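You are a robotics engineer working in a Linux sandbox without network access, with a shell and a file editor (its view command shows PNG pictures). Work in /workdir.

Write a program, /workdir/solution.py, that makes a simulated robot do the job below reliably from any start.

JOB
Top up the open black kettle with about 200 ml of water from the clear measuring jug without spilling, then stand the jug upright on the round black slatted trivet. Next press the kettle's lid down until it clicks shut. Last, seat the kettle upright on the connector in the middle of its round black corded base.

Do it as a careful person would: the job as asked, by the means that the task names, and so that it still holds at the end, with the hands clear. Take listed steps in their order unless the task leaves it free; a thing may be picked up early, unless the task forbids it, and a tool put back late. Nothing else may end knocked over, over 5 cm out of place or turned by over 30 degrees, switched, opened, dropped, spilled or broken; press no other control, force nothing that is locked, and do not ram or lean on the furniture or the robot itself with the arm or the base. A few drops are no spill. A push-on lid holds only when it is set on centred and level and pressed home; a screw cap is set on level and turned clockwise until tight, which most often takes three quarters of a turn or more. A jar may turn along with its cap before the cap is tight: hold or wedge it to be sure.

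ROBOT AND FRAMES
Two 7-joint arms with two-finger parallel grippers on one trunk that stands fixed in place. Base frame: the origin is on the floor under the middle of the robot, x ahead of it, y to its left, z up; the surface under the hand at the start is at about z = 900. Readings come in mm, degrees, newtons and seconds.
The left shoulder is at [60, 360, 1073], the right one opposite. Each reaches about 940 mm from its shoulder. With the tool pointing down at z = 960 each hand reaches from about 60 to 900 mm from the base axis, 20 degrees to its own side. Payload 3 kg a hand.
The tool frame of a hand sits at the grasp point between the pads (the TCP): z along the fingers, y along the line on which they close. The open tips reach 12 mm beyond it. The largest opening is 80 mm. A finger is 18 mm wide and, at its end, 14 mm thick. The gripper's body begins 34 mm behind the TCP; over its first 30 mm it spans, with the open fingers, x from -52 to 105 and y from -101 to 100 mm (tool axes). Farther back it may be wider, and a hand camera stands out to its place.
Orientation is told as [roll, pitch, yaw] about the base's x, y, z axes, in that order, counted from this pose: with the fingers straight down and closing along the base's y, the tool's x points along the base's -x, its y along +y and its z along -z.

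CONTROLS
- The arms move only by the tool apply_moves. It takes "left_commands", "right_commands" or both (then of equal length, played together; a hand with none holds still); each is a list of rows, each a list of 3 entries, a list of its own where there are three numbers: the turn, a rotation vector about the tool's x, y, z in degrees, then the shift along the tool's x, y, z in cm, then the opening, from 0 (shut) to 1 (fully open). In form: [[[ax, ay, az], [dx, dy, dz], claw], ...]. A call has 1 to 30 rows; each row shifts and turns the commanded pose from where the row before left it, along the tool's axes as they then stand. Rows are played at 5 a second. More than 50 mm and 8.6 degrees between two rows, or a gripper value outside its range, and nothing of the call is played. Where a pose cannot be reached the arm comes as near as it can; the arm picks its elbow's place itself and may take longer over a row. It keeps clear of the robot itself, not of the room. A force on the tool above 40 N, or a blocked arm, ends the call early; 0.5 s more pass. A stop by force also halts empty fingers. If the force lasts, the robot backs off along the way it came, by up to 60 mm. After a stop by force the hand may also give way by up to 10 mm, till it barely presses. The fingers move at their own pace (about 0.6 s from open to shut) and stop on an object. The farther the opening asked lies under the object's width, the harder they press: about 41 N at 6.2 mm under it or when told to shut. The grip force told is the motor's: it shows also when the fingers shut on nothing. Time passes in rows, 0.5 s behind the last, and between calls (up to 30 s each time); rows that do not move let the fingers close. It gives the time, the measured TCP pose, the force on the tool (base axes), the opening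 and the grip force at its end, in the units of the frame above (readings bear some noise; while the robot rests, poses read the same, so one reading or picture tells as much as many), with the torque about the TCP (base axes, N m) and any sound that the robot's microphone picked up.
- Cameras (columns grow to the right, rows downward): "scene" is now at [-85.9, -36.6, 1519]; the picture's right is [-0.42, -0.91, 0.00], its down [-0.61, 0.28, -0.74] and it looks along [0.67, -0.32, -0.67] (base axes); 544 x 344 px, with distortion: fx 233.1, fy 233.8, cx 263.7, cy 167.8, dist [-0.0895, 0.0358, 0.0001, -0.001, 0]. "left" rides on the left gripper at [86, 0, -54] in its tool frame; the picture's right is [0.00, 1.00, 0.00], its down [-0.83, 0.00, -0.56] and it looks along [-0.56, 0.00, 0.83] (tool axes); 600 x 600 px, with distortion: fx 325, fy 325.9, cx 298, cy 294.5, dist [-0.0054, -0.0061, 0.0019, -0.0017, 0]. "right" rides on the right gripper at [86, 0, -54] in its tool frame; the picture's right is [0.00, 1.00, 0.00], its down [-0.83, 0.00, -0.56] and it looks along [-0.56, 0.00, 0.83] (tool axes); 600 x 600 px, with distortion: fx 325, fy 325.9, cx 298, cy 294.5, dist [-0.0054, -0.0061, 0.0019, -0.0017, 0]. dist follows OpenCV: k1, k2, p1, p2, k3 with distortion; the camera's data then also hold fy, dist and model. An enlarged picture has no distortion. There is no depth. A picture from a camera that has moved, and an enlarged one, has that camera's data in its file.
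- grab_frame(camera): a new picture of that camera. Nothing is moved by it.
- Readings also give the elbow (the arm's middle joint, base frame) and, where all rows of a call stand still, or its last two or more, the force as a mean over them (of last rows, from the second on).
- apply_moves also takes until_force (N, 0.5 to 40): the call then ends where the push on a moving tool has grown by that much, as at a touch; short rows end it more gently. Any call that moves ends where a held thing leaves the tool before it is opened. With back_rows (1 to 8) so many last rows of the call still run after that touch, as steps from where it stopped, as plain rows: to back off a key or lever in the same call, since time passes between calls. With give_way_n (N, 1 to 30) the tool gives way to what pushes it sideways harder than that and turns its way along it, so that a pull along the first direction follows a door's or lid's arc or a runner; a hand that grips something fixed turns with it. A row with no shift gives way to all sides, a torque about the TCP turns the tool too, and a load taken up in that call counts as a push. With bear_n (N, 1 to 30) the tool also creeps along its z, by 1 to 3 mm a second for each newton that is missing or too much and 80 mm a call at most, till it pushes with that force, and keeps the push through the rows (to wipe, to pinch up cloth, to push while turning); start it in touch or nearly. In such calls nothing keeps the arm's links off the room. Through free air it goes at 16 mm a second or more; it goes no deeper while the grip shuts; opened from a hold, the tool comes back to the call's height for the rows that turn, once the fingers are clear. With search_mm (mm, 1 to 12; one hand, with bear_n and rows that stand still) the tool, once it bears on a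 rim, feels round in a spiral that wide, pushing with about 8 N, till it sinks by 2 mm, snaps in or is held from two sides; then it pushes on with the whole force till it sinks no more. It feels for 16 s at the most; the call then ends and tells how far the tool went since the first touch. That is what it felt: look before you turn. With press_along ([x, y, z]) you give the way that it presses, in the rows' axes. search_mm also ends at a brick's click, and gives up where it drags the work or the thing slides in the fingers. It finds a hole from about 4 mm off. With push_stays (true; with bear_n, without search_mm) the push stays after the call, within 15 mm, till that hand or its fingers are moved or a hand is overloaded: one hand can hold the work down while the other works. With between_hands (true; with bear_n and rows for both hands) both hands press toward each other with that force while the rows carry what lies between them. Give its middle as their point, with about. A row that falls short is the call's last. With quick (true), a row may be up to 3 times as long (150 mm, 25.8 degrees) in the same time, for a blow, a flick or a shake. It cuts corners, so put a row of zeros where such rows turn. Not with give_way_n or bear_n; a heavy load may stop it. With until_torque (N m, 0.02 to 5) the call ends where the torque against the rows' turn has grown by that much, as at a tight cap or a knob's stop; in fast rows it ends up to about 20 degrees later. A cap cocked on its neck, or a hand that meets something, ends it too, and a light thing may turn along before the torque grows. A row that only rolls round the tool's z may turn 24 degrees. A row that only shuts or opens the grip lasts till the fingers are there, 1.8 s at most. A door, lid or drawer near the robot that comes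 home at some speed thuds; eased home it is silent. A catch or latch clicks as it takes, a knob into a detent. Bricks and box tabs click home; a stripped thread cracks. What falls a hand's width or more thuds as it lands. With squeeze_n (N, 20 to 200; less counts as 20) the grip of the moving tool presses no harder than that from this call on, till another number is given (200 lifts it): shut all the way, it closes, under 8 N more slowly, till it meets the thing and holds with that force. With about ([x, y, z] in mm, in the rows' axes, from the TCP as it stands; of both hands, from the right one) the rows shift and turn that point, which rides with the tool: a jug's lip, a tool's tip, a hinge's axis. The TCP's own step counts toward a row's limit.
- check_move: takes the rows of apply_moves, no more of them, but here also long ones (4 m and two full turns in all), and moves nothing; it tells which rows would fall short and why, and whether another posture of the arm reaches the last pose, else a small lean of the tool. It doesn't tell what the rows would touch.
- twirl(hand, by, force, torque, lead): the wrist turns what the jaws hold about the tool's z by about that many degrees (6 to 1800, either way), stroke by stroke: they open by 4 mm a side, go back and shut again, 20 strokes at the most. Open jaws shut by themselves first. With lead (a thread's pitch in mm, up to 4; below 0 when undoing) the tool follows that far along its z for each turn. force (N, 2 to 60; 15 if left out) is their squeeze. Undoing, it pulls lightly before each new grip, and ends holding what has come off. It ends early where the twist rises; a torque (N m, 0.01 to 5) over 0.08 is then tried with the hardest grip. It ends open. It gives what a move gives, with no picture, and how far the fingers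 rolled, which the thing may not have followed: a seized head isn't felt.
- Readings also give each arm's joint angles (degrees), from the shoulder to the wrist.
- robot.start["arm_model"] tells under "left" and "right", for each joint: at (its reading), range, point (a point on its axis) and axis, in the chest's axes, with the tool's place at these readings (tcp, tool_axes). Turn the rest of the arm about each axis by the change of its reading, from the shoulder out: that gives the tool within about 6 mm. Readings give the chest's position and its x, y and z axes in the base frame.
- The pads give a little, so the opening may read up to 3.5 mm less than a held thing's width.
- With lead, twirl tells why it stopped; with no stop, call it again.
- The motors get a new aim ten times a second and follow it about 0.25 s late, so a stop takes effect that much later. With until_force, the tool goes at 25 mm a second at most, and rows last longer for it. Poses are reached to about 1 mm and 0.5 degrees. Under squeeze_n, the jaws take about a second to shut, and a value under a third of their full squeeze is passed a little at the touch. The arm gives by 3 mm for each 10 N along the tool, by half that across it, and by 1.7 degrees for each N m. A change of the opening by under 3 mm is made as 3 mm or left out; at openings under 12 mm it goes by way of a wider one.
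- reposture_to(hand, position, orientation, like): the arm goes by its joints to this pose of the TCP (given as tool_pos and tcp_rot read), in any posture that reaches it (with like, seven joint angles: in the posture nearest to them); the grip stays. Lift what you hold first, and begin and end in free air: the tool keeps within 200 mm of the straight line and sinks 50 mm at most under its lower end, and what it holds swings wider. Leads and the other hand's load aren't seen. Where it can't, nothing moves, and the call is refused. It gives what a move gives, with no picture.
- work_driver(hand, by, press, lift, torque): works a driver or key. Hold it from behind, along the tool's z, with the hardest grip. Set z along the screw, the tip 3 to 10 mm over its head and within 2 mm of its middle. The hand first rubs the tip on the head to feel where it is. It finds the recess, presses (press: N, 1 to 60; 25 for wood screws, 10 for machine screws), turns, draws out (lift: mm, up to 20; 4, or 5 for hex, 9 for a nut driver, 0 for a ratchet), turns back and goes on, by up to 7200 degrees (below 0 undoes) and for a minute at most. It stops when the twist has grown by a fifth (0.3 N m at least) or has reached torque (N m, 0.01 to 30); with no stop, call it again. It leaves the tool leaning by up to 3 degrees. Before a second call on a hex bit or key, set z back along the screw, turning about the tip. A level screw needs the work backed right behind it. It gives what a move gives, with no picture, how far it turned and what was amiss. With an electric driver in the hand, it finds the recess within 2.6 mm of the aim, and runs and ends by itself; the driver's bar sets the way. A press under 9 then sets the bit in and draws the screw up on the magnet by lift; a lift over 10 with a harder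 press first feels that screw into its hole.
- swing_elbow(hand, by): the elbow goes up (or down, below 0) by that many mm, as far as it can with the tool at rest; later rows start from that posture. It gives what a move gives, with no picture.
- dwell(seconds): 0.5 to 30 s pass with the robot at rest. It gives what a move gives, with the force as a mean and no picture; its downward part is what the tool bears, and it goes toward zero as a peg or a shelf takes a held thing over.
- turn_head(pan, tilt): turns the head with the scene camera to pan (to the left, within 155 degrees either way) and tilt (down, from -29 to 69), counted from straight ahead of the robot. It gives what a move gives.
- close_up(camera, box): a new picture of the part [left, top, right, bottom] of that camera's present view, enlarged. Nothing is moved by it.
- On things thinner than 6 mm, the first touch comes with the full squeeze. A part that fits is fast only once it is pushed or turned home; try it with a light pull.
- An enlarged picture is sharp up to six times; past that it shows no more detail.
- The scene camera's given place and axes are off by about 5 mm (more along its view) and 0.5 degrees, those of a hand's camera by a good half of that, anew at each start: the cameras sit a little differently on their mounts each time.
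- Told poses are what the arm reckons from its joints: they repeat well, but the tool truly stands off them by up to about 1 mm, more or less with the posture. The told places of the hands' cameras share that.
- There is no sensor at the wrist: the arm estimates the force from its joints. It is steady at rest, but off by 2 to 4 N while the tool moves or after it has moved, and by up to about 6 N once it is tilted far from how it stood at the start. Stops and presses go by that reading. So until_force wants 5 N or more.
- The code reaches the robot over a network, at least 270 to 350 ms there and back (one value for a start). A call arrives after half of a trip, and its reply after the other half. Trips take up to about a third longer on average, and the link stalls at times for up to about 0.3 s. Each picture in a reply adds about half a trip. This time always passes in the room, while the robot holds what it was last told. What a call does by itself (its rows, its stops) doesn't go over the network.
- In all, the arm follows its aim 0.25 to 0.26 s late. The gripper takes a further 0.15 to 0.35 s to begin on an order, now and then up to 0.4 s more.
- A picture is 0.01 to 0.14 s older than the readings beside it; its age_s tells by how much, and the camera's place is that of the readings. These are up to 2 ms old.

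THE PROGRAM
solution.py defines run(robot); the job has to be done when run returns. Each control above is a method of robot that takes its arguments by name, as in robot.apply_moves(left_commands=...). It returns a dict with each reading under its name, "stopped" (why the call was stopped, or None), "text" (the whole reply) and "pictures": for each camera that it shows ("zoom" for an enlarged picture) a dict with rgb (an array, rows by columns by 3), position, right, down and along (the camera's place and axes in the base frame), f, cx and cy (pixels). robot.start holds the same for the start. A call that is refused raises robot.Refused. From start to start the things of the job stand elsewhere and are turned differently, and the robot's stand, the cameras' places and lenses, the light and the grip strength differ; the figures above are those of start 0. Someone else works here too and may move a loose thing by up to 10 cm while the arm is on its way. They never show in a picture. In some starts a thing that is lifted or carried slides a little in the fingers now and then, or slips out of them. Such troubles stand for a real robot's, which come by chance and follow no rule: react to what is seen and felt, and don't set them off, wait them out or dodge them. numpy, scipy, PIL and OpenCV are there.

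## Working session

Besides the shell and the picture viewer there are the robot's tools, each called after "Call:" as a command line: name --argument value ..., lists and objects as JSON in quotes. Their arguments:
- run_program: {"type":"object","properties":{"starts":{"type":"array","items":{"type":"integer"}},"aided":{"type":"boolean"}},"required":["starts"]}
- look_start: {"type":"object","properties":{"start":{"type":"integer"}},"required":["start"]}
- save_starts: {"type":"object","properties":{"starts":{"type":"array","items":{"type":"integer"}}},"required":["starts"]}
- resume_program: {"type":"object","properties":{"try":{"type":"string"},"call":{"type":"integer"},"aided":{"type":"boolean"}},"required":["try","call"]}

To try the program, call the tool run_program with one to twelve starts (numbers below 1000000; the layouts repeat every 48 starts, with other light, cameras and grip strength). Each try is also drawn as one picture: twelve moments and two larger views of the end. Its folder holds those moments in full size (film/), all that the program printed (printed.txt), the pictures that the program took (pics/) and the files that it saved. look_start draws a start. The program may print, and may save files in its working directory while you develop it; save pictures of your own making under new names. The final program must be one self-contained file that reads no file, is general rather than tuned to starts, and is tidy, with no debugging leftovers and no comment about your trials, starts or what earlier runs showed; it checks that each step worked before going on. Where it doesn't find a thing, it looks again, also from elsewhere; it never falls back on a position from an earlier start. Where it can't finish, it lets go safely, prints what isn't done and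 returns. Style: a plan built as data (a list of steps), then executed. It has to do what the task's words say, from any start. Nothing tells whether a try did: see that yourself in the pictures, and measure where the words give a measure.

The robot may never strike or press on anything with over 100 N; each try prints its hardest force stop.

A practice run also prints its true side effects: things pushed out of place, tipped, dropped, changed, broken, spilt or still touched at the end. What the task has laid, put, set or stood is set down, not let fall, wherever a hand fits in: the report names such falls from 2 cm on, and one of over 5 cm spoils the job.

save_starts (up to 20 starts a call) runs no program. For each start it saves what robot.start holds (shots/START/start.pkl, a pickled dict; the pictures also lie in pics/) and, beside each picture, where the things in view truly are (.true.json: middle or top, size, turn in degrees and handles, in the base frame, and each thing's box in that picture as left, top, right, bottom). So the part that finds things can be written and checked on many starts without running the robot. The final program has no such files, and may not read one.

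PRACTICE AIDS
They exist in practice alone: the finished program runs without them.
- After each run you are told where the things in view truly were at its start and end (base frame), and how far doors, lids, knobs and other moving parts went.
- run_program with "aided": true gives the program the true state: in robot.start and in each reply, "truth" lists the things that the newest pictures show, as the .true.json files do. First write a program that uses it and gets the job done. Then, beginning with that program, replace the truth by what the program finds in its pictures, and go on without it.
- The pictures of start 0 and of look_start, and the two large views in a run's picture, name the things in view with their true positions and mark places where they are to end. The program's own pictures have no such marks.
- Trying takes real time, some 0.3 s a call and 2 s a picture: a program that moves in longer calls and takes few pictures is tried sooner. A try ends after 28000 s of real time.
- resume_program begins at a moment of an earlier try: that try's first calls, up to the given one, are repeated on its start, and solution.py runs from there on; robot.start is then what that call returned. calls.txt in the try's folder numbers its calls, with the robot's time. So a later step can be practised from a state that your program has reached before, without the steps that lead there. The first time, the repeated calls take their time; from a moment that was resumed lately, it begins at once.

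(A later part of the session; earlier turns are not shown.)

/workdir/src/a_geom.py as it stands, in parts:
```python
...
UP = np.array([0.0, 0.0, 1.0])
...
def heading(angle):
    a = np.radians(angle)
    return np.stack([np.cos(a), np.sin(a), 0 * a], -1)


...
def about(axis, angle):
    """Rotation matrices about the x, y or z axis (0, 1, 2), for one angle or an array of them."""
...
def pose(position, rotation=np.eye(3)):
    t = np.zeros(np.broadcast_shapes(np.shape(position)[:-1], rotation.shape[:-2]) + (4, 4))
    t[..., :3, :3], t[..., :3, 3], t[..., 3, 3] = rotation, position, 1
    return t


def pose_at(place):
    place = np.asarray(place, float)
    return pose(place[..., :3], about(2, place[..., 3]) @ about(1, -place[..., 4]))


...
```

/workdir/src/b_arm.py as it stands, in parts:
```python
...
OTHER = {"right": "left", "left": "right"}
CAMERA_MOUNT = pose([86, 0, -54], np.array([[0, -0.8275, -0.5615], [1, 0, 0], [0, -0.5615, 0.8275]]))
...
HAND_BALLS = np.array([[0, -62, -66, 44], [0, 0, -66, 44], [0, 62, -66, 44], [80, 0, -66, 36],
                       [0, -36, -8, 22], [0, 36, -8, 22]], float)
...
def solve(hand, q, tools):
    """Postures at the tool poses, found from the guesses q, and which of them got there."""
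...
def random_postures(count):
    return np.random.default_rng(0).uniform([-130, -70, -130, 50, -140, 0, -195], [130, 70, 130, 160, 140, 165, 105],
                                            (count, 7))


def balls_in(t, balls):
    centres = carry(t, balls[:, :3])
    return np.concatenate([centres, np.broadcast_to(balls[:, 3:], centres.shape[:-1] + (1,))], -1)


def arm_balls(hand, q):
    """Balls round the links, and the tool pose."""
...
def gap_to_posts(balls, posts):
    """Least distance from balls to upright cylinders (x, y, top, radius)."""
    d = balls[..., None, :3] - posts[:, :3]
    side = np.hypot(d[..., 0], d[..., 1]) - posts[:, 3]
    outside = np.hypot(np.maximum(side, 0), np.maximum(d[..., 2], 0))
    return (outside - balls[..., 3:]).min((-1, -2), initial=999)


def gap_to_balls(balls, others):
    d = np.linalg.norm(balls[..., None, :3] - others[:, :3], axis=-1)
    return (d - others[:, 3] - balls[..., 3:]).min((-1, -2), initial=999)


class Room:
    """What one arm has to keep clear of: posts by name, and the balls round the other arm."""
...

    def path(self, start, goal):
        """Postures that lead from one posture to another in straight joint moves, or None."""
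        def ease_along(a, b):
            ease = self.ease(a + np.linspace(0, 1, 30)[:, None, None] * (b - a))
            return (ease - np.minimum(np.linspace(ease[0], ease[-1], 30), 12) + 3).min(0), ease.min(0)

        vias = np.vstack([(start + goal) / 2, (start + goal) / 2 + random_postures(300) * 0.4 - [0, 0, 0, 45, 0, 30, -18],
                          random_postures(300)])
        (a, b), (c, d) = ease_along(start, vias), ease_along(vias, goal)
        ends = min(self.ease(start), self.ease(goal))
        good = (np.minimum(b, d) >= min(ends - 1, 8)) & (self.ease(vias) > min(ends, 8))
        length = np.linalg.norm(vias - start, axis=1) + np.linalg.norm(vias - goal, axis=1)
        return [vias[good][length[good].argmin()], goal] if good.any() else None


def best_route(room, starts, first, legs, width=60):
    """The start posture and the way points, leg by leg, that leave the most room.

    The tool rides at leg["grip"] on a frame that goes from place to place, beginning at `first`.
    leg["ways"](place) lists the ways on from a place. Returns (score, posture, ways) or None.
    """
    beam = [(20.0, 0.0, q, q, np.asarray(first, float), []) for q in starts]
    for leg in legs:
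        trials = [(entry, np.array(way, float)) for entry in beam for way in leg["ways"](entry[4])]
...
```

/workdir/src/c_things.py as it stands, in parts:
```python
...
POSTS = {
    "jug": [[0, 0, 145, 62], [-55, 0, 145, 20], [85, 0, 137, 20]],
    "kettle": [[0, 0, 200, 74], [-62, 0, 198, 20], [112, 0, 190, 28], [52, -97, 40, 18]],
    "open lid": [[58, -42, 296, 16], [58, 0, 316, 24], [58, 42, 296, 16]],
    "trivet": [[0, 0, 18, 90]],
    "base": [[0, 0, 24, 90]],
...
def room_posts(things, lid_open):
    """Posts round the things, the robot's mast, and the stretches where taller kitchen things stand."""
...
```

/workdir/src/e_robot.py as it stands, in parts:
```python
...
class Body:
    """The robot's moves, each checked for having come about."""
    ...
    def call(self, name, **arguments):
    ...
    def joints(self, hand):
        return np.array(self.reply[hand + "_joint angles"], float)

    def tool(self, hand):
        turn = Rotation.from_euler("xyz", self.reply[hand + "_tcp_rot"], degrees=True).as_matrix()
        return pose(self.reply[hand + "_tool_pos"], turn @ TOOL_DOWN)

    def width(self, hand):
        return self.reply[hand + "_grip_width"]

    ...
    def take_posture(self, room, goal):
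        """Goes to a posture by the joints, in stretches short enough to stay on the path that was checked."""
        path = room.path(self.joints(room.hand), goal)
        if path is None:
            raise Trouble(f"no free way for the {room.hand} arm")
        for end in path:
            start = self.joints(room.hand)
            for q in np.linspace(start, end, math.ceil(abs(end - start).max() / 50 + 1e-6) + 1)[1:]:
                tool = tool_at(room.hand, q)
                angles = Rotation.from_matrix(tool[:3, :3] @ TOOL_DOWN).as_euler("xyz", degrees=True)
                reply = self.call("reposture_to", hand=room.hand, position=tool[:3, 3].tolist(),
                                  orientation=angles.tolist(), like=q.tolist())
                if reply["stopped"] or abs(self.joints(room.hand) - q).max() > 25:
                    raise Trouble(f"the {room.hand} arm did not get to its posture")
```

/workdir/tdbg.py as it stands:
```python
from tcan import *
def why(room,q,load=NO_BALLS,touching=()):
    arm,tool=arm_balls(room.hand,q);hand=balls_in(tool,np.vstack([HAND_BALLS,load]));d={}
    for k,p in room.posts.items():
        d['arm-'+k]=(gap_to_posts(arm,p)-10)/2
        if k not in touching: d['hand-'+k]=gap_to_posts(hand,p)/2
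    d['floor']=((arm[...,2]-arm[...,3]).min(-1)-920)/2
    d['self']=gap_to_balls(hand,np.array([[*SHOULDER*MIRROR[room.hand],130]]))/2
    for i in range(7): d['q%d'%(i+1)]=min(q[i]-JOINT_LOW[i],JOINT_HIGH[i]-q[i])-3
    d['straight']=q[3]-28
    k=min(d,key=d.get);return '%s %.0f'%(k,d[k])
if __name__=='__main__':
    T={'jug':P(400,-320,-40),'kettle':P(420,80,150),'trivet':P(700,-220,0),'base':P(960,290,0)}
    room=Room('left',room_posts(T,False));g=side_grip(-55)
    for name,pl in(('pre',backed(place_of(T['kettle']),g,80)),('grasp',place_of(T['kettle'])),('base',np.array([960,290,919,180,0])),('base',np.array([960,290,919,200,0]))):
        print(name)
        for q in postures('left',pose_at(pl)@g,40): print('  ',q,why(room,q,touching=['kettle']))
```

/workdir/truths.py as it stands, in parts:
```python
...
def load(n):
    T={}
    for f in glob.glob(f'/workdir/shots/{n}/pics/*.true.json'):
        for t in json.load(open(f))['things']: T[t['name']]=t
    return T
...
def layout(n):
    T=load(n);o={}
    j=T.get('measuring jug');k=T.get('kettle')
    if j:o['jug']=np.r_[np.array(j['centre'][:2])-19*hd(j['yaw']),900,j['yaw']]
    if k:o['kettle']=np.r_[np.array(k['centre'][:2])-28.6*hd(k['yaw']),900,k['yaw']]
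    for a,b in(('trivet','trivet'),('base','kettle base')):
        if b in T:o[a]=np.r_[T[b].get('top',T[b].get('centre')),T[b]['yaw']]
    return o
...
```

```bash
cd /workdir; cat src/d_vision.py V.py truths.py
```

```text
# ---------------------------------------------------------------- seeing
# Each thing is found by laying the edges of its shape on the edges in the pictures.

def ring(radius, z, count=40):
    return heading(np.linspace(0, 360, count, endpoint=False)) * np.reshape(radius, (-1, 1)) + z * UP


def spouted_ring(radius, z, spout, count=72):
    off_spout = np.linspace(-180, 180, count, endpoint=False)
    return ring(radius + spout * np.exp(-(abs(off_spout) / 21) ** 1.5), z, count)


def turned(profile):
    return np.vstack([ring(radius, z) for radius, z in profile])


def box(low, high):
    return np.array([[x, y, z] for x in (low[0], high[0]) for y in (low[1], high[1]) for z in (low[2], high[2])], float)


def tube(points, radius):
    ball = np.vstack([ring(radius * math.cos(a), radius * math.sin(a), 12) for a in np.linspace(-1.3, 1.3, 7)])
    return [np.vstack([ball + a, ball + b]) for a, b in zip(points, points[1:])]


def lid_frame(angle):
    return pose([63, 0, 198], about(1, angle))


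def kettle_solids(lid_angle):
    spout = spouted_ring(60, 195, 21)
    handle = [(62, 176), (96, 178), (112, 173), (122, 159), (126, 120), (128, 70), (124, 56), (112, 45), (80, 34)]
    lid = [np.vstack([turned([(60, 0), (59, 4), (35, 10)]), turned([(52, -7)])]).clip(-55, 60) + [-61, 0, 0],
           turned([(9, 18), (12, 22), (9, 27)]) + [-73, 0, 0]]
    return ([turned([(76, 0), (78, 6), (78, 20), (70.5, 100), (61, 190), (60, 196)]),
             np.vstack([spout[33:40], [[-63, 0, 165], [-50, 25, 195], [-50, -25, 195]]]),
             carry(pose_at([0, 0, 0, -62, 0]), box((96, -13, 16), (122, 13, 28)))]
            + tube(np.insert(handle, 1, 0, axis=1), 11.3) + [carry(lid_frame(lid_angle), part) for part in lid])


def both_fingers(parts, width):
    return [(np.array(part, float) + [0, width / 2, 0]) * [1, side, 1] for part in parts for side in (1, -1)]


def hand_solids(width):
    fingers = [box((-12, -2, -14), (12, 17, 15)), np.vstack([box((-12, 5, -14), (12, 19, -8)),
                                                               box((-14, 4, -40), (14, 32, -24))])]
    return both_fingers(fingers, width) + [box((-34, -60, -60), (36, 60, -32))]


# The borders on a finger, in the tool frame with the pad's face at y = 0.
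FINGER_BORDERS = [[(8.0, 2.0, 10.4), (8.1, 13.0, 10.6)], [(8.4, 9.6, 9.5), (8.5, 9.6, -4.0)],
                  [(8.6, 14.5, 9.0), (8.9, 14.4, -4.5)], [(6.4, 8.8, -4.9), (-8.6, 8.6, -5.1)],
                  [(-9.4, 7.5, -4.9), (-9.0, 1.5, -5.0)], [(8.5, 16.6, -6.1), (10.6, 24.2, -21.0)],
                  [(-10.0, 9.0, -6.2), (-10.6, 16.9, -20.5)], [(9.4, 12.2, -22.9), (-7.6, 11.7, -23.2)]]
# A shape has dark solids, seen by their outline; dark lines; or borders of any contrast.
SHAPES = {
    "jug": {"lines": [np.vstack([spouted_ring(59.2, 145, 12.8)] * 2)[:73]]},
    "open kettle": {"solids": kettle_solids(82)},
    "shut kettle": {"solids": kettle_solids(0)},
    "trivet": {"solids": [turned([(88, 11), (90, 14.5), (88, 18)])]},
    "base": {"solids": [turned([(88, 2), (90, 5), (90, 22)])]},
}


class View:
    """A picture, the camera's true pose, and a mask of the parts that are not to be trusted."""

    def __init__(self, picture, mount=np.eye(4)):
        axes = np.column_stack([picture["right"], picture["down"], picture["along"]])
        self.told = pose(picture["position"], Rotation.from_matrix(axes).as_matrix())
        self.pose = self.told @ mount
        self.focal = np.array([picture["f"], picture.get("fy", picture["f"])])
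        self.centre = np.array([picture["cx"], picture["cy"]])
        self.lens = picture.get("dist", np.zeros(5))
        self.rgb = cv2.GaussianBlur(picture["rgb"].astype(np.float32), (0, 0), 0.6)
        self.light = self.rgb.max(2)
        self.clear = np.ones(self.light.shape, np.uint8)

    def project(self, points):
        p = (points - self.pose[:3, 3]) @ self.pose[:3, :3]
        xy = (p[..., :2] / np.maximum(p[..., 2:], 5)).clip(-1.6, 1.6)
        x, y, r2 = xy[..., :1], xy[..., 1:], (xy ** 2).sum(-1, keepdims=True)
        k1, k2, p1, p2 = self.lens[:4]
        bent = xy * (1 + k1 * r2 + k2 * r2 ** 2 + 2 * p1 * y + 2 * p2 * x) + r2 * [p2, p1]
        return self.centre + self.focal * bent

    def draw(self, mask, points, value):
        if ((points - self.pose[:3, 3]) @ self.pose[:3, 2]).max() > 20:
            cv2.fillConvexPoly(mask, cv2.convexHull(np.round(self.project(points)).astype(np.int32)), value)

    def hide(self, solids):
        for points in solids:
            self.draw(self.clear, points, 0)

    def hide_balls(self, balls):
        self.hide([tube([ball[:3]] * 2, 0.9 * ball[3])[0] for ball in balls
                   if (ball[:3] - self.pose[:3, 3]) @ self.pose[:3, 2] > ball[3] / 2])

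    def sample(self, image, pixels):
        flat = pixels.reshape(-1, pixels.shape[-2], 2).astype(np.float32)
        values = np.vstack([cv2.remap(image, part, None, cv2.INTER_LINEAR)
                            for part in np.array_split(flat, len(flat) // 30000 + 1)])
        return values.reshape(pixels.shape[:-1] + image.shape[2:])

    def sees(self, pixels, normals):
        return (self.sample(self.clear, pixels + 3 * normals) > 0) & (self.sample(self.clear, pixels - 3 * normals) > 0)


def spread_along(points, pixels, spacing):
    """Points at an even spacing along a line as it is pictured, and its normals there."""
    steps = np.diff(pixels, axis=0)
    ends = np.r_[0, np.cumsum(np.linalg.norm(steps, axis=1) + 1e-9)]
    at = np.arange(spacing / 2, ends[-1], spacing)
    i = np.searchsorted(ends, at) - 1
    share = ((at - ends[i]) / (ends[i + 1] - ends[i]))[:, None]
    return points[i] + share * (points[i + 1] - points[i]), unit(steps[i])[:, ::-1] * [1, -1]


def edges(shape, t, view, spacing=4.0):
    """Points of a shape that show as edges in a view, in its own frame, and their outward normals in the picture."""
    found = [spread_along(line, view.project(carry(t, line)), spacing)
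             for line in shape.get("lines", []) + shape.get("borders", [])]
    covered = np.zeros(view.light.shape, np.uint8)
    for solid in shape.get("solids", []):
        pixels = view.project(carry(t, solid))
        hull = cv2.convexHull(pixels.astype(np.float32), returnPoints=False)[:, 0]
        hull = np.r_[hull, hull[0]]
        found.append(spread_along(solid[hull], pixels[hull], spacing))
        view.draw(covered, carry(t, solid), 1)
    points, normals = (np.vstack(part) for part in zip(*found))
    if not len(points):
        return points, normals
    outside = view.sample(covered, view.project(carry(t, points)) + 3 * normals) == 0
    return points[outside], normals[outside]


def contrast(shape, view, pixels, normals, gap):
    """How much the picture looks like the shape's kind of edge at these pixels, from 0 to 1."""
    inner, outer = (view.sample(view.light, pixels + side * gap * normals) for side in (-1, 1))
    if "lines" in shape:
        inner, outer = view.sample(view.light, pixels), np.minimum(inner, outer)
    change = abs(outer - inner) if "borders" in shape else outer - inner
    return np.maximum(change, 0) / (np.maximum(inner, outer) + 25), change


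def line_gap(t, view):
    return max(2.0, 2.2 * view.focal[0] / np.linalg.norm(t[:3, 3] + 145 * t[:3, 2] - view.pose[:3, 3]))


def matches(shape, t, view, reach):
    """Edge points of the shape, their normals, the nearest edges found in the picture, and how clear these are."""
    points, normals = edges(shape, t, view)
    pixels = view.project(carry(t, points))
    seen = view.sees(pixels, normals) if len(points) else np.zeros(0, bool)
    points, normals, pixels = points[seen], normals[seen], pixels[seen]
    if not len(points):
        return points, normals, pixels, np.zeros(0)
    offsets = np.arange(-reach, reach + 0.1, 0.25)
    probes = pixels[:, None] + offsets[:, None] * normals[:, None]
    strength, change = contrast(shape, view, probes, normals[:, None], line_gap(t, view) if "lines" in shape else 1.2)
    peak = np.zeros(change.shape, bool)
    peak[:, 1:-1] = (change[:, 1:-1] >= change[:, :-2]) & (change[:, 1:-1] > change[:, 2:])
    worth = peak * np.minimum(strength, 0.35) * (1 - 0.5 * (offsets / reach) ** 2)
    best, row = worth.argmax(1), np.arange(len(points))
    return points, normals, probes[row, best], np.clip(peak[row, best] * strength[row, best] / 0.12 - 0.3, 0, 1)


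def nudged(t, change):
    return t @ pose(change[:3], Rotation.from_rotvec(change[3:], degrees=True).as_matrix())


def refine(shape, guess, views, leeway, reaches=(9, 7, 5, 4, 3, 3)):
    """The pose that lays the shape's edges best on the pictures, the share of them that fit, and their count.

    leeway says how far the pose may be from the guess, along and about the thing's own axes.
    """
    change, leeway = np.zeros(6), np.maximum(leeway, 1e-4)
    for reach in reaches:
        pairs = [(view, *matches(shape, nudged(guess, change), view, reach)) for view in views]
        clearness = np.concatenate([pair[4] for pair in pairs])

        def misses(c):
            return np.concatenate([((view.project(carry(nudged(guess, c), points)) - found) * normals).sum(1)
                                   for view, points, normals, found, _ in pairs])

        for _ in range(3):
            miss = misses(change)
            slope = np.column_stack([(misses(change + 0.05 * e) - miss) / 0.05 for e in np.eye(6)])
            weight = 0.3 * clearness / (1 + (miss / (0.25 * reach)) ** 2)
            change -= np.linalg.solve(slope.T * weight @ slope + np.diag(leeway ** -2.0),
                                      slope.T * weight @ miss + change / leeway ** 2)
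    fitting = (clearness > 0.3) & (abs(misses(change)) < 2)
    return nudged(guess, change), fitting.sum() / max(len(fitting), 1), len(fitting)


def search(shape, views, low, high, z, yaws, count=6):
    """The likeliest upright poses of a shape between two corners of the counter."""
    step = 5.0 if "lines" in shape else 10.0
    near = np.stack(np.meshgrid(*[np.arange(-40, 40, step) + step / 2] * 2, [0.0]), -1).reshape(-1, 1, 3)
    found = []
    for x in np.arange(low[0] + 40, high[0] + 40, 80):
        for y in np.arange(low[1] + 40, high[1] + 40, 80):
            for yaw in yaws:
                t, score, total = pose_at([x, y, z, yaw, 0]), 0, 1
                for view in views:
                    points, normals = edges(shape, t, view, 8)
                    if len(points):
                        pixels = view.project(carry(t, points) + near)
                        seen = view.sees(pixels, normals)
                        if "lines" in shape:
                            strength = np.max([contrast(shape, view, pixels + d * normals, normals, 2.5)[0]
                                               for d in (-1.5, 0, 1.5)], 0)
                        else:
                            strength = contrast(shape, view, pixels, normals, 4)[0]
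                        score = score + (np.minimum(strength, 0.25 if "lines" in shape else 0.6) * seen).sum(1)
                        total = total + (0.25 + 0.75 * seen).sum(1)
                best = np.argmax(score / total)
                found.append((np.max(score / total), np.r_[[x, y, z] + near[best, 0], yaw, 0]))
    chosen = []
    for _, place in sorted(found, key=lambda f: -f[0]):
        if all(np.linalg.norm(place[:2] - p[:2]) > 25 or abs(wrap(place[3] - p[3])) > 25 for p in chosen):
            chosen.append(place)
        if len(chosen) == count:
            break
    return pose_at(chosen)


def true_mount(pictures, width):
    """Where a hand's camera really sits, from where it is told to, judged by the fingers in its pictures."""
    to_camera = np.linalg.inv(CAMERA_MOUNT)
    shape = {"borders": [carry(to_camera, border) for border in both_fingers(FINGER_BORDERS, width)]}
    views = [View({**picture, "position": np.zeros(3), "right": [1, 0, 0], "down": [0, 1, 0], "along": UP})
             for picture in pictures]
    shifts = np.stack(np.meshgrid(*[np.arange(-11, 11.1, 0.8)] * 2, np.arange(-15, 15.1, 1.5)), -1).reshape(-1, 1, 3)
    points, normals = edges(shape, np.eye(4), views[0], 8)
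    score = np.min([contrast(shape, view, view.project(points + shifts), normals, 2.5)[0] for view in views], 0)
    guess = pose(shifts[np.minimum(score, 0.3).sum(1).argmax(), 0])
    fingers, share, _ = refine(shape, guess, views, [5, 5, 5, 0.3, 0.3, 0.3], (4, 3, 3, 2.5))
    return np.linalg.inv(fingers), share


import pickle,time,sys,glob
for f in('a_geom','b_arm','c_things','d_vision'): exec(open(f'/workdir/src/{f}.py').read())
from truths import layout,NS,load
np.set_printoptions(suppress=True,precision=1,linewidth=200)
def overlay(view,items,scale=1,reach=3,gamma=.7,box=None):
    im=(255*(view.rgb/255).clip(0,1)**gamma).astype(np.uint8);im[view.clear==0]=im[view.clear==0]//2+np.uint8([0,0,60])
    im=cv2.resize(im,None,fx=scale,fy=scale,interpolation=cv2.INTER_CUBIC)
    for shape,t in items:
        p,n,f,c=matches(shape,t,view,reach);u=view.project(carry(t,p))
        for a,b,n_,k in zip(u,f,n,c):
            ok=k>.3 and abs((a-b)@n_)<2
            cv2.circle(im,tuple(((a+.5)*scale-.5).round().astype(int).tolist()),1,(0,255,0) if ok else (255,0,255),-1)
    return im
def sheet(ims,cols,out='v/m.png',size=None):
    if size: ims=[cv2.resize(i,size,interpolation=cv2.INTER_AREA) for i in ims]
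    H=max(i.shape[0] for i in ims);W=max(i.shape[1] for i in ims)
    ims=[cv2.copyMakeBorder(i,0,H-i.shape[0],0,W-i.shape[1],0) for i in ims]
    while len(ims)%cols: ims.append(ims[0]*0)
    cv2.imwrite(out,np.vstack([np.hstack(ims[i:i+cols]) for i in range(0,len(ims),cols)])[...,::-1])
def vec(t): return np.r_[t[:3,3],turn_between(np.eye(4),t)]
import json,glob,pickle,os,numpy as np,math
def load(n):
    T={}
    for f in glob.glob(f'/workdir/shots/{n}/pics/*.true.json'):
        for t in json.load(open(f))['things']: T[t['name']]=t
    return T
def hd(a): return np.array([math.cos(math.radians(a)),math.sin(math.radians(a))])
def layout(n):
    T=load(n);o={}
    j=T.get('measuring jug');k=T.get('kettle')
    if j:o['jug']=np.r_[np.array(j['centre'][:2])-19*hd(j['yaw']),900,j['yaw']]
    if k:o['kettle']=np.r_[np.array(k['centre'][:2])-28.6*hd(k['yaw']),900,k['yaw']]
    for a,b in(('trivet','trivet'),('base','kettle base')):
        if b in T:o[a]=np.r_[T[b].get('top',T[b].get('centre')),T[b]['yaw']]
    return o
NS=sorted(int(x) for x in os.listdir('/workdir/shots'))
if __name__=='__main__':
    for n in NS:
        T=load(n);o=layout(n)
        print(n,[k for k in('jug','kettle','trivet','base') if k not in o],o.get('base'),T.get('tap spout',{}).get('pivot'),T.get('hob power key',{}).get('centre'),T.get('kettle base plug',{}).get('centre'))
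```

```bash
cd /workdir; cat shots/0/pics/000_scene.true.json | python3 -c "
import json,sys
d=json.load(sys.stdin)
for t in d['things']: print(json.dumps(t)[:600])
print([k for k in d])"; cat tstage.py; cat tplan.py; cat tcan.py
```

```text
{"name": "measuring jug", "centre": [377.0, -452.0, 972.0], "size": [173.0, 120.0, 145.0], "yaw": -107.0, "tilt": 0, "foot_top_z": [900.0, 1045.0], "handles": [[353.0, -529.0, 980.0]], "box": [291, 142, 341, 195]}
{"name": "kettle", "centre": [372.0, 39.0, 998.0], "size": [219.0, 156.0, 196.0], "yaw": -48.0, "tilt": 0, "foot_top_z": [900.0, 1096.0], "handles": [[434.0, -30.0, 1013.0]], "box": [118, 172, 196, 269]}
{"name": "trivet", "top": [768.0, -304.0, 918.0], "size": [122.0, 122.0], "yaw": -91.0}
{"name": "kettle lid", "centre": [387.0, 24.0, 1156.0], "handles": [[400.0, 8.0, 1176.0]], "moves": "turns", "axis": [0.75, 0.67, 0.0], "pivot": [392.0, 17.0, 1099.0], "now": 81.8, "shut_open": [0.0, 82.0], "box": [131, 149, 175, 185]}
{"name": "kettle base", "top": [804.0, 193.0, 917.0], "size": [20.0, 20.0], "yaw": 18.0}
{"name": "hob power key", "centre": [524.0, -490.0, 905.0], "handles": [[524.0, -490.0, 907.0]], "moves": "slides", "axis": [0.0, 0.0, -1.0], "now": -0.0, "shut_open": [0.0, 2.0]}
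['time_s', 'things']
from tdbg import *
import json
def drag(T,name,goal,hand,g,lid=True):
    room=Room(hand,room_posts(T,lid));p=backed(place_of(T[name]),g,60)
    legs=[leg(lambda p:[[backed(p,g,-60)]],g,touching=[name]),
          leg(lambda p:[[np.r_[goal[:3],y,0]] for y in nearby_turns(p[3],goal[3])],g,name),
          leg(lambda p:[[backed(p,g,60)]],g,name,balls=NO_BALLS)]
    r=best_route(room,room.postures(pose_at(p)@g,[name],14),p,legs,20)
    return -9 if r is None else r[0]
KG={'s55':side_grip(55),'s-55':side_grip(-55),'p45':pinch_grip(118,172,45,1),'p25':pinch_grip(112,176,25,1)}
JG={'0f':pinch_grip(80,129,0,0),'0':pinch_grip(80,129,0,1),'35f':handle_grip(35),'35':pinch_grip(80,129,35,1)}
if __name__=='__main__':
  for n in NS:
    T=things_of(n);r=jugplan(T)
    T2=dict(T,jug=pose_at([*T['trivet'][:2,3],918,-60,0]));k=max(ketplan(T2))
    s='%2d ket %s jug %s pour %3d seat %3d |'%(n,place_of(T['kettle'])[[0,1,3]],place_of(T['jug'])[[0,1,3]],-9 if r is None else r[0],k)
    goal=np.array([400,60,900,105,0])
    for h in('left','right'):
        s+=' '+h[0].upper()+' '+' '.join('%s:%d'%(a,v) for a,g in KG.items() if (v:=drag(T,'kettle',goal,h,g))>0)
    s+=' | jug';T['kettle']=pose_at(goal);r=jugplan(T);s+=' %d'%(-9 if r is None else r[0])
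    if r is None or r[0]<4:
      for h in('left','right'):
        s+=' '+h[0].upper()+' '+' '.join('%s:%d'%(a,v) for a,g in JG.items() if (v:=max(drag(T,'jug',np.array([*xy,900,y,0]),h,g) for y in(-50,50) for xy in((380,-280),T['jug'][:2,3])))>0)
    print(s,flush=True)
import sys,time
for f in('a_geom','b_arm','c_things'): exec(open(f'src/{f}.py').read())
from truths import layout,NS
np.set_printoptions(suppress=True,precision=0,linewidth=200)
def things_of(n):
    o=layout(n);return {k:pose_at([v[0],v[1],900,v[3],0]) for k,v in o.items()}
def starts(room,tool,touching,n=30): return room.postures(tool,touching,n)
if __name__=='__main__':
  for n in NS:
    T=things_of(n);t=time.time()
    room=Room('right',room_posts(T,True));g=handle_grip(35);p=backed(place_of(T['jug']),g,80)
    r=best_route(room,starts(room,pose_at(p)@g,['jug']),p,jug_legs(T,g))
    s=f'{n} jug yaw {p[3]:.0f} ket yaw {place_of(T["kettle"])[3]:.0f} '
    s+= 'NONE' if r is None else f'score {r[0]:.1f} q {r[1]} az {r[2][1][-1][3]:.0f} z {r[2][1][0][2]:.0f} end {r[2][3][-1][3]:.0f}'
    s+=f' {time.time()-t:.1f}s |';t=time.time()
    T['jug']=pose_at([*T['trivet'][:2,3],918,0 if r is None else r[2][3][-1][3],0])
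    room=Room('left',room_posts(T,False))
    for a in(55,-55,70,-70):
        g=side_grip(a);p=backed(place_of(T['kettle']),g,80)
        r=best_route(room,starts(room,pose_at(p)@g,['kettle']),p,kettle_legs(T,g))
        s+=f' {a}:'+('-' if r is None else f'{r[0]:.1f}')
    print(s,f'{time.time()-t:.1f}s',flush=True)
from tplan import *
def jugplan(T,pitch=35):
    room=Room('right',room_posts(T,True));g=handle_grip(pitch);p=backed(place_of(T['jug']),g,60)
    return best_route(room,starts(room,pose_at(p)@g,['jug'],14),p,jug_legs(T,g),30)
def ketplan(T,angs=(55,-55,70,-70)):
    room=Room('left',room_posts(T,False));out=[]
    for a in angs:
        g=side_grip(a);p=backed(place_of(T['kettle']),g,60)
        r=best_route(room,starts(room,pose_at(p)@g,['kettle'],14),p,kettle_legs(T,g),30);out.append(-9 if r is None else r[0])
    return out
P=lambda x,y,a:pose_at([x,y,900,a,0])
if __name__=='__main__':
    print('kettle yaw ->',list(range(30,211,30)))
    for kx,ky in((350,0),(350,80),(350,160),(420,0),(420,80),(420,160),(490,80)):
        s=''
        for ka in range(30,211,30):
            T={'jug':P(400,-320,-40),'kettle':P(kx,ky,ka),'trivet':P(700,-220,0),'base':P(960,290,0)}
            r=jugplan(T);k=max(ketplan(T,(55,-55)));T['base']=P(1056,442,0);k2=max(ketplan(T,(55,-55)));T['base']=P(680,240,0);k3=max(ketplan(T,(55,-55)))
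            s+=' | %3d %3d %3d %3d'%(-9 if r is None else r[0],k,k2,k3)
        print(kx,ky,s,flush=True)
    print('jug yaw',list(range(-120,121,30)))
    for jx,jy in((330,-250),(330,-400),(400,-250),(400,-400),(470,-300)):
        print(jx,jy,[(lambda r:-9 if r is None else round(r[0]))(jugplan({'jug':P(jx,jy,a),'kettle':P(400,60,100),'trivet':P(700,-220,0),'base':P(960,290,0)})) for a in range(-120,121,30)],flush=True)
```

View /workdir/v/m.png

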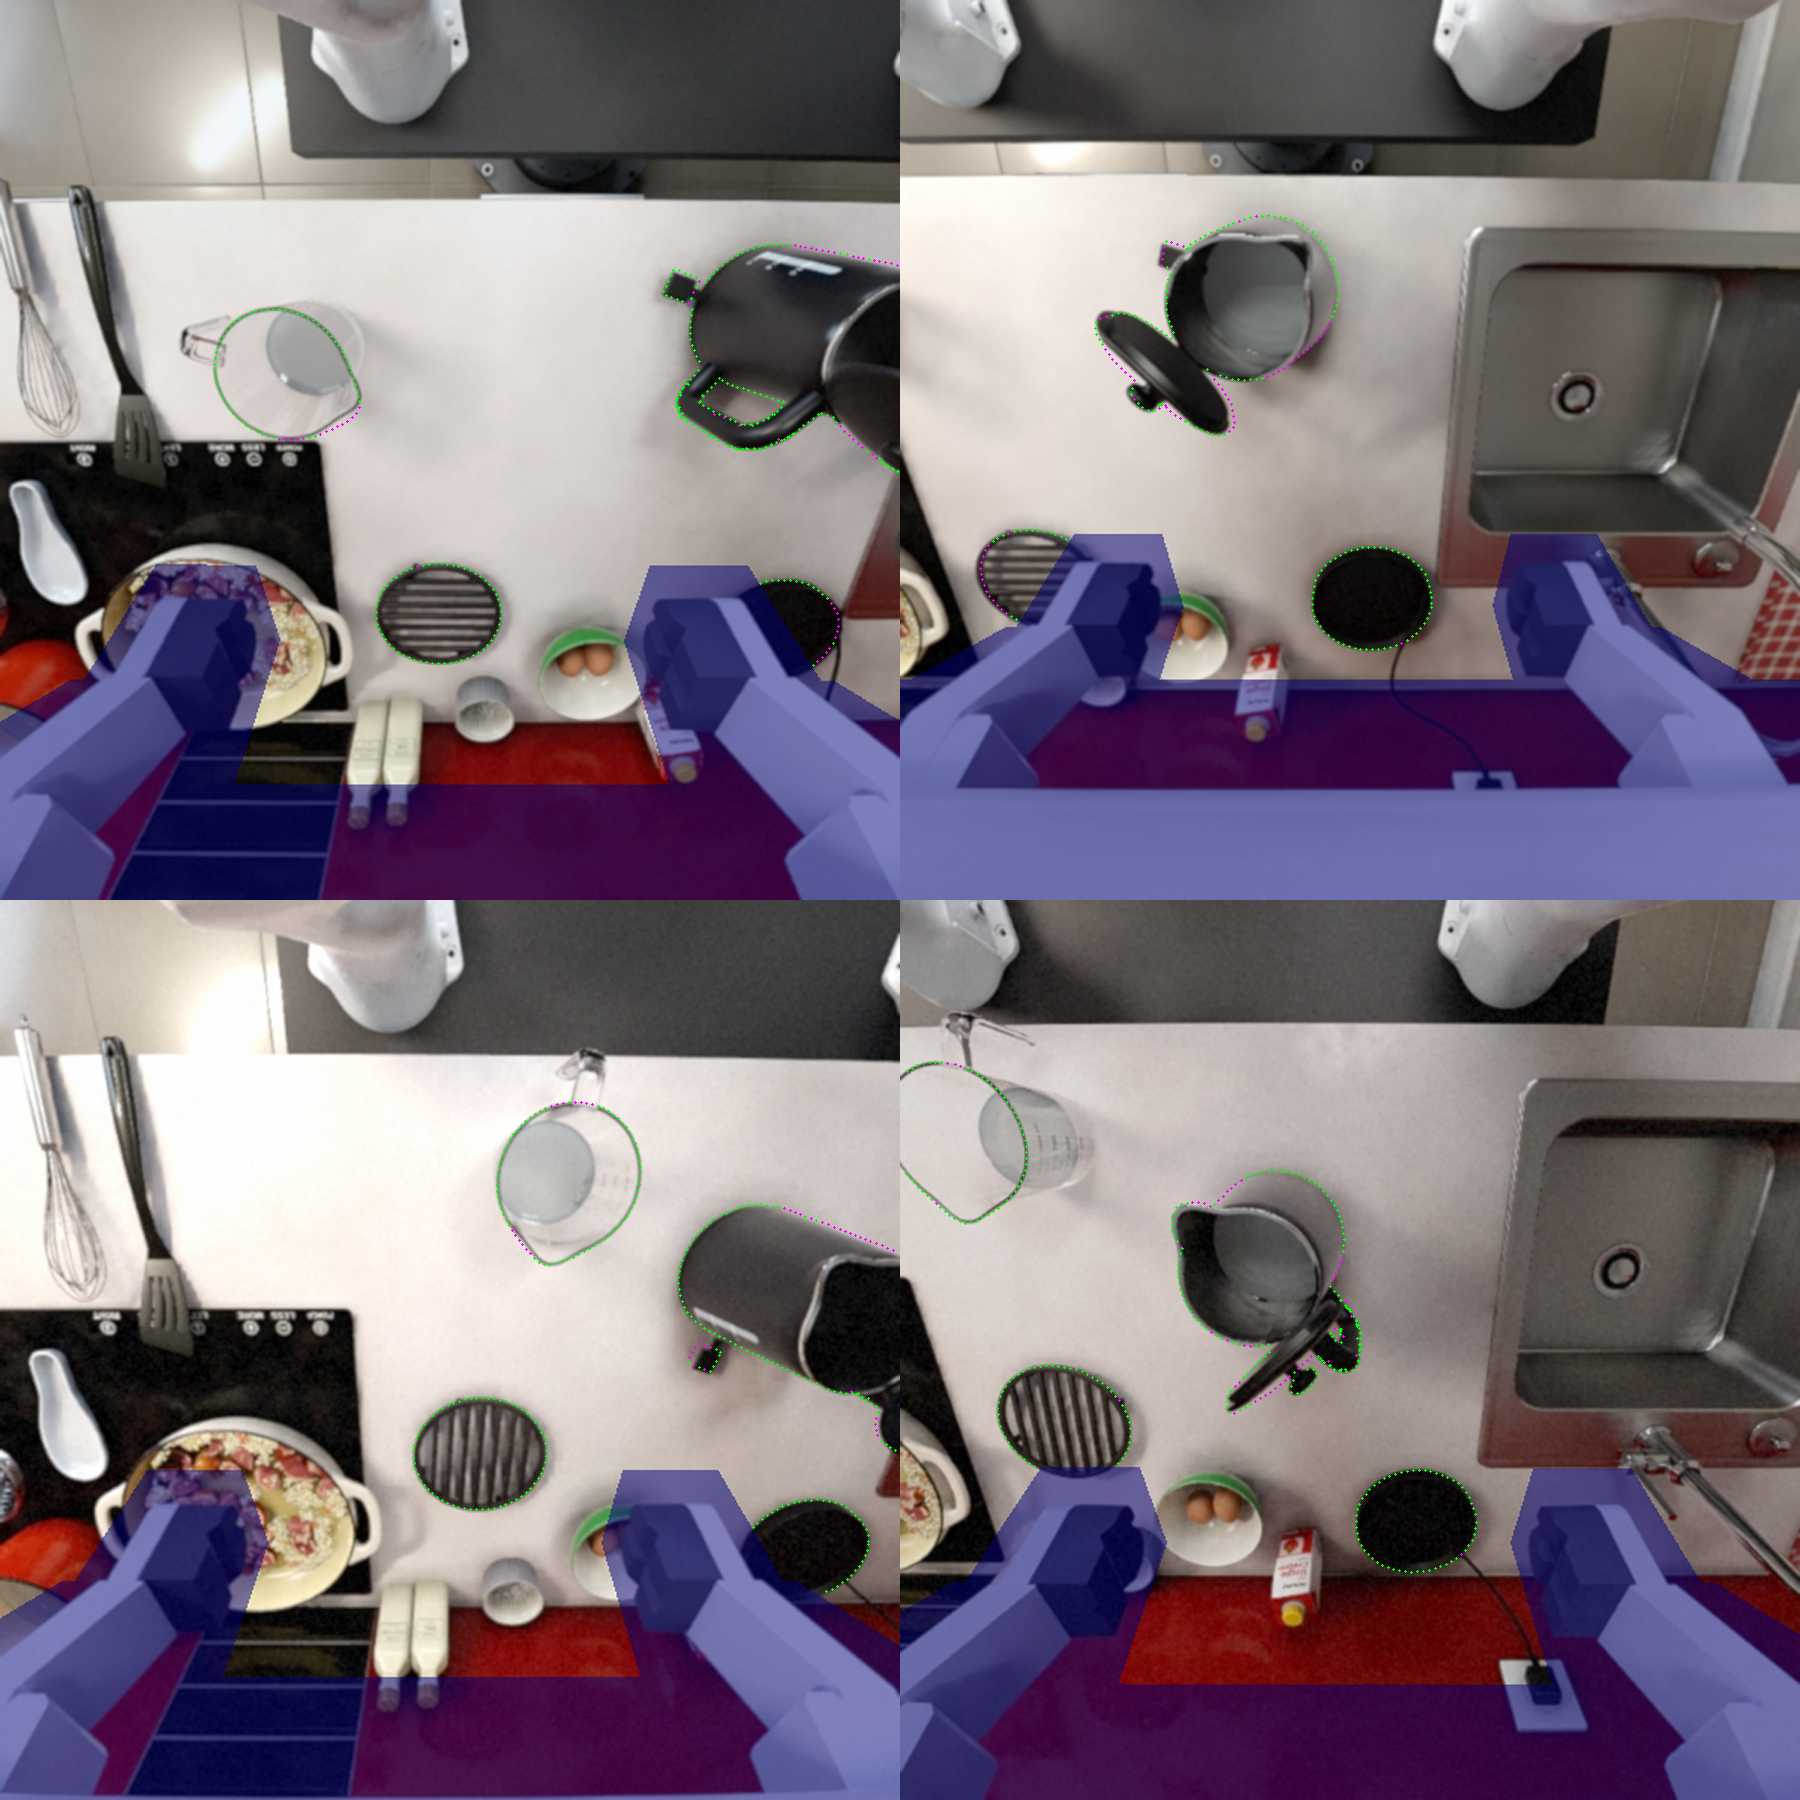

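```bash
cd /workdir; ls runs; python3 -c "
import pickle,numpy as np
for r in ('006_start1','007_start24'):
    d=pickle.load(open(f'runs/{r}/views.pkl','rb'))
    print(type(d),len(d))
    it=d.items() if isinstance(d,dict) else enumerate(d)
    for k,v in it:
        print(k, list(v.keys()) if isinstance(v,dict) else type(v), np.round(v['position']) if isinstance(v,dict) and 'position' in v else '')
" | cut -c1-200 | head -50; cat tv1.py
```

```text
004_start33
005_start1
006_start1
007_start24
008_start24
009_start24
010_start8
011_start8
012_start37
013_start0
013_start3
<class 'dict'> 10
jside ['position', 'right', 'down', 'along', 'f', 'cx', 'cy', 'fy', 'dist', 'model', 'age_s', 'rgb'] [ 237. -488. 1011.]
jside_z ['position', 'right', 'down', 'along', 'f', 'cx', 'cy', 'age_s', 'rgb'] [ 237. -488. 1011.]
jtop ['position', 'right', 'down', 'along', 'f', 'cx', 'cy', 'fy', 'dist', 'model', 'age_s', 'rgb'] [ 403. -274. 1342.]
jtop_z ['position', 'right', 'down', 'along', 'f', 'cx', 'cy', 'age_s', 'rgb'] [ 403. -274. 1342.]
ktop ['position', 'right', 'down', 'along', 'f', 'cx', 'cy', 'fy', 'dist', 'model', 'age_s', 'rgb'] [ 466.  178. 1448.]
ktop_z ['position', 'right', 'down', 'along', 'f', 'cx', 'cy', 'age_s', 'rgb'] [ 466.  178. 1448.]
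btop ['position', 'right', 'down', 'along', 'f', 'cx', 'cy', 'fy', 'dist', 'model', 'age_s', 'rgb'] [ 492.  184. 1424.]
btop_z ['position', 'right', 'down', 'along', 'f', 'cx', 'cy', 'age_s', 'rgb'] [ 492.  184. 1424.]
bside ['position', 'right', 'down', 'along', 'f', 'cx', 'cy', 'fy', 'dist', 'model', 'age_s', 'rgb'] [ 676.  450. 1067.]
bside_z ['position', 'right', 'down', 'along', 'f', 'cx', 'cy', 'age_s', 'rgb'] [ 676.  450. 1068.]
<class 'dict'> 10
kside ['position', 'right', 'down', 'along', 'f', 'cx', 'cy', 'fy', 'dist', 'model', 'age_s', 'rgb'] [ 508.  427. 1088.]
kside_z ['position', 'right', 'down', 'along', 'f', 'cx', 'cy', 'age_s', 'rgb'] [ 508.  427. 1088.]
kback ['position', 'right', 'down', 'along', 'f', 'cx', 'cy', 'fy', 'dist', 'model', 'age_s', 'rgb'] [ 227.   54. 1328.]
kback_z ['position', 'right', 'down', 'along', 'f', 'cx', 'cy', 'age_s', 'rgb'] [ 227.   54. 1328.]
btop ['position', 'right', 'down', 'along', 'f', 'cx', 'cy', 'fy', 'dist', 'model', 'age_s', 'rgb'] [ 699.  293. 1177.]
btop_z ['position', 'right', 'down', 'along', 'f', 'cx', 'cy', 'age_s', 'rgb'] [ 698.  292. 1177.]
bside ['position', 'right', 'down', 'along', 'f', 'cx', 'cy', 'fy', 'dist', 'model', 'age_s', 'rgb'] [ 629.  293. 1008.]
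bside_z ['position', 'right', 'down', 'along', 'f', 'cx', 'cy', 'age_s', 'rgb'] [ 629.  293. 1008.]
ttop ['position', 'right', 'down', 'along', 'f', 'cx', 'cy', 'fy', 'dist', 'model', 'age_s', 'rgb'] [ 572. -192. 1268.]
ttop_z ['position', 'right', 'down', 'along', 'f', 'cx', 'cy', 'age_s', 'rgb'] [ 572. -192. 1268.]
from V import *
ims=[]
for n in(0,3):
    a=pickle.load(open(f'runs/013_start{n}/data.pkl','rb'));o=layout(n);views=[]
    for k,h in(('r','right'),('l','left')):
        m,_=true_mount([a[k],a['start'][h]],80);v=View(a[k],m);v.hide([carry(a[k]['tool'],s) for s in hand_solids(80)]);views.append(v)
    items=[]
    for name,sh,yaws,vs,lo,hi in(('kettle','open kettle',range(0,360,20),views,(180,-200),(700,330)),('trivet','trivet',[0],views,(200,-500),(1100,550)),('base','base',[0],views,(200,-500),(1100,550)),('jug','jug',range(0,360,20),views,(150,-600),(650,50))):
        t=time.time();c=search(SHAPES[sh],vs,lo,hi,900,yaws);t1=time.time()-t
        rs=[refine(SHAPES[sh],g,vs,[20,20,0,0,0,20*(len(yaws)>1)]) for g in c]
        print(n,name,'%.1f %.1f'%(t1,time.time()-t-t1))
        for g,(T,share,cnt) in zip(c,rs): print('    ',place_of(g)[[0,1,3]]-o[name][[0,1,3]],place_of(T)[[0,1,3]]-o[name][[0,1,3]],'%.2f'%share,cnt)
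        items.append((SHAPES[sh],max(rs,key=lambda r:r[1])[0]))
    ims+=[overlay(v,items,1.5) for v in views]
sheet(ims,2)
```

```bash
cd /workdir; python3 - <<'E'
s=open('src/b_arm.py').read()
i=s.index('    def path(self, start, goal):');j=s.index('def best_route')
s=s[:i]+'''    def lookout(self, start, name, target, distances, slopes, turns=range(0, 360, 30)):
        """The nearest roomy posture from which the hand's camera has a free view of a thing, or None."""
        grid = np.meshgrid(distances, slopes, turns, range(0, 360, 45))
        distance, slope, turn, roll = (a.ravel() for a in grid)
        axes = about(2, turn) @ about(1, 90 + slope) @ about(2, roll)
        eyes = target - distance[:, None] * axes[:, :, 2]
        rays = eyes[:, None] + np.linspace(0.1, 0.9, 9)[:, None] * (target - eyes)[:, None]
        rays = np.concatenate([rays, 0 * rays[..., :1] + np.linspace(10, 70, 9)[:, None]], -1)
        others = np.vstack([p for other, p in self.posts.items() if other in POSTS and other != name])
        hidden = np.maximum(-np.minimum(gap_to_posts(rays, others), gap_to_balls(rays, self.other_arm)), 0)
        tools = pose(eyes, axes @ about(0, -10)) @ np.linalg.inv(CAMERA_MOUNT)
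        seeds = np.vstack([np.tile(q, (len(tools), 1)) for q in (start, *random_postures(2))])
        q, there = solve(self.hand, seeds, np.tile(tools, (3, 1, 1)))
        ease = self.ease(q)
        cost = np.linalg.norm(q - start, axis=1) + 6 * np.tile(hidden, 3) - 8 * np.minimum(ease, 20)
        cost[~there | (ease < 8)] = np.inf
        return q[cost.argmin()] if np.isfinite(cost.min()) else None

    def path(self, start, goal):
        """Postures that lead from one posture to another in straight joint moves, or None."""
        spread = random_postures(300)
        share = np.linspace(0, 1, 30)[:, None, None]
        around = (spread - spread.mean(0)) * 0.3
        for vias in (goal[None], np.vstack([(start + goal) / 2 + around, start + around / 2, goal + around / 2, spread])):
            q = np.concatenate([start + share * (vias - start), vias + share * (goal - vias)])
            ease = self.ease(q)
            from_ends = [ease[i] - 2 + 0.2 * np.linalg.norm(q - q[i], axis=-1) for i in (0, -1)]
            vias = vias[(ease >= np.minimum(np.minimum(*from_ends), 8)).all(0)]
            if len(vias):
                length = np.linalg.norm(vias - start, axis=1) + np.linalg.norm(vias - goal, axis=1)
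                return [vias[length.argmin()], goal]
        return None


'''+s[j:]
open('src/b_arm.py','w').write(s)
s=open('src/e_robot.py').read()
s=s.replace('''        for end in path:
            start = self.joints(room.hand)
            for q in np.linspace(start, end, math.ceil(abs(end - start).max() / 50 + 1e-6) + 1)[1:]:
''','''        for start, end in zip([self.joints(room.hand)] + path, path):
            for q in np.linspace(start, end, math.ceil(abs(end - start).max() / 45) + 1)[1:]:
''')
open('src/e_robot.py','w').write(s)
s=open('truths.py').read().replace('-19*hd','-15.5*hd').replace('-28.6*hd','-31.5*hd');open('truths.py','w').write(s)
E
cat > src/x2.py <<'E'


import pickle
np.set_printoptions(suppress=True,precision=1,linewidth=200)
def true_things(r):
    T={t['name']:t for t in r['truth']};o={}
    for n,k,off in(('jug','measuring jug',15.5),('kettle','kettle',31.5)):
        if k in T: o[n]=pose_at(np.r_[np.array(T[k]['centre'][:2])-off*heading(T[k]['yaw'])[:2],T[k]['foot_top_z'][0],T[k]['yaw'],0])
    for n,k in(('trivet','trivet'),('base','kettle base')):
        if k in T: o[n]=pose(np.r_[T[k].get('top',T[k].get('centre'))[:2],900])
    return o
def run(robot):
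    b=Body(robot);T=true_things(robot.start);out={'truth':robot.start['truth'],'start':robot.start['pictures']}
    def room(h): 
        a,t=arm_balls(OTHER[h],b.joints(OTHER[h]));P=room_posts(T,True);P['hood']=np.array([[900,-600,3000,350.]]);return Room(h,room_posts(T,True),np.vstack([a,balls_in(t,HAND_BALLS)]))
    def snap(k,c): out[k]=b.call('grab_frame',camera=c)['pictures'][c];out[k]['width']=b.width(c) if c!='scene' else 0;out[k]['tool']=b.tool(c) if c!='scene' else 0;out[k]['q']=(b.joints('left'),b.joints('right'));out[k]['hand']=c
    for h,n,z,d in(('right','jug',80,280),('left','kettle',150,380)):
        q0=b.joints(h)
        for slope,turns in((25,[-60]),(25,[60]),(35,[0]),(50,[120]),(50,[-120]),(55,[180]),(60,[0]),(88,range(0,360,45))):
            q=room(h).lookout(b.joints(h),n,T[n][:3,3]+z*UP,[d],[slope],turns)
            if q is None: print('none',n,slope,turns);continue
            t=b.reply['t']
            try: b.take_posture(room(h),q)
            except Trouble as e: print(e);continue
            snap((n,slope,turns[0]),h)
        b.take_posture(room(h),q0)
    pickle.dump(out,open('data.pkl','wb'))
E
cat src/a_geom.py src/b_arm.py src/c_things.py src/e_robot.py src/x2.py > solution.py; python3 -c "
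from truths import *
for n in (0,1,2,4,5,6,7,9,10): print(n,{k:v.round().tolist() for k,v in layout(n).items()})"
```

```text
0 {'jug': [382.0, -437.0, 900.0, -107.0], 'kettle': [351.0, 62.0, 900.0, -48.0], 'trivet': [768.0, -304.0, 918.0, -91.0], 'base': [804.0, 193.0, 917.0, 18.0]}
1 {'jug': [392.0, -265.0, 900.0, -38.0], 'kettle': [479.0, 207.0, 900.0, -111.0], 'trivet': [730.0, -194.0, 918.0, -109.0], 'base': [737.0, 219.0, 917.0, -59.0]}
2 {'jug': [424.0, -388.0, 900.0, 88.0], 'kettle': [432.0, 192.0, 900.0, -146.0], 'trivet': [532.0, -110.0, 918.0, -74.0], 'base': [887.0, 298.0, 917.0, -36.0]}
4 {'jug': [386.0, -345.0, 900.0, -176.0], 'kettle': [449.0, 124.0, 900.0, 69.0], 'trivet': [611.0, -226.0, 918.0, 112.0], 'base': [755.0, 236.0, 917.0, -106.0]}
5 {'jug': [388.0, -332.0, 900.0, -21.0], 'kettle': [486.0, 166.0, 900.0, -63.0], 'trivet': [703.0, -244.0, 918.0, 86.0], 'base': [939.0, 284.0, 917.0, 93.0]}
6 {'jug': [288.0, -288.0, 900.0, 106.0], 'kettle': [303.0, 192.0, 900.0, 122.0], 'trivet': [550.0, -141.0, 918.0, -77.0], 'base': [684.0, 274.0, 917.0, 5.0]}
7 {'jug': [399.0, -222.0, 900.0, 122.0], 'kettle': [480.0, 162.0, 900.0, 161.0], 'trivet': [673.0, -143.0, 918.0, 13.0], 'base': [766.0, 294.0, 917.0, 18.0]}
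9 {'jug': [352.0, -284.0, 900.0, -114.0], 'kettle': [478.0, 66.0, 900.0, -87.0], 'trivet': [550.0, -262.0, 918.0, 88.0], 'base': [771.0, 175.0, 917.0, 37.0]}
10 {'jug': [365.0, -219.0, 900.0, 70.0], 'kettle': [423.0, 82.0, 900.0, -41.0], 'trivet': [630.0, -208.0, 918.0, 111.0], 'base': [931.0, 264.0, 917.0, -25.0]}
```

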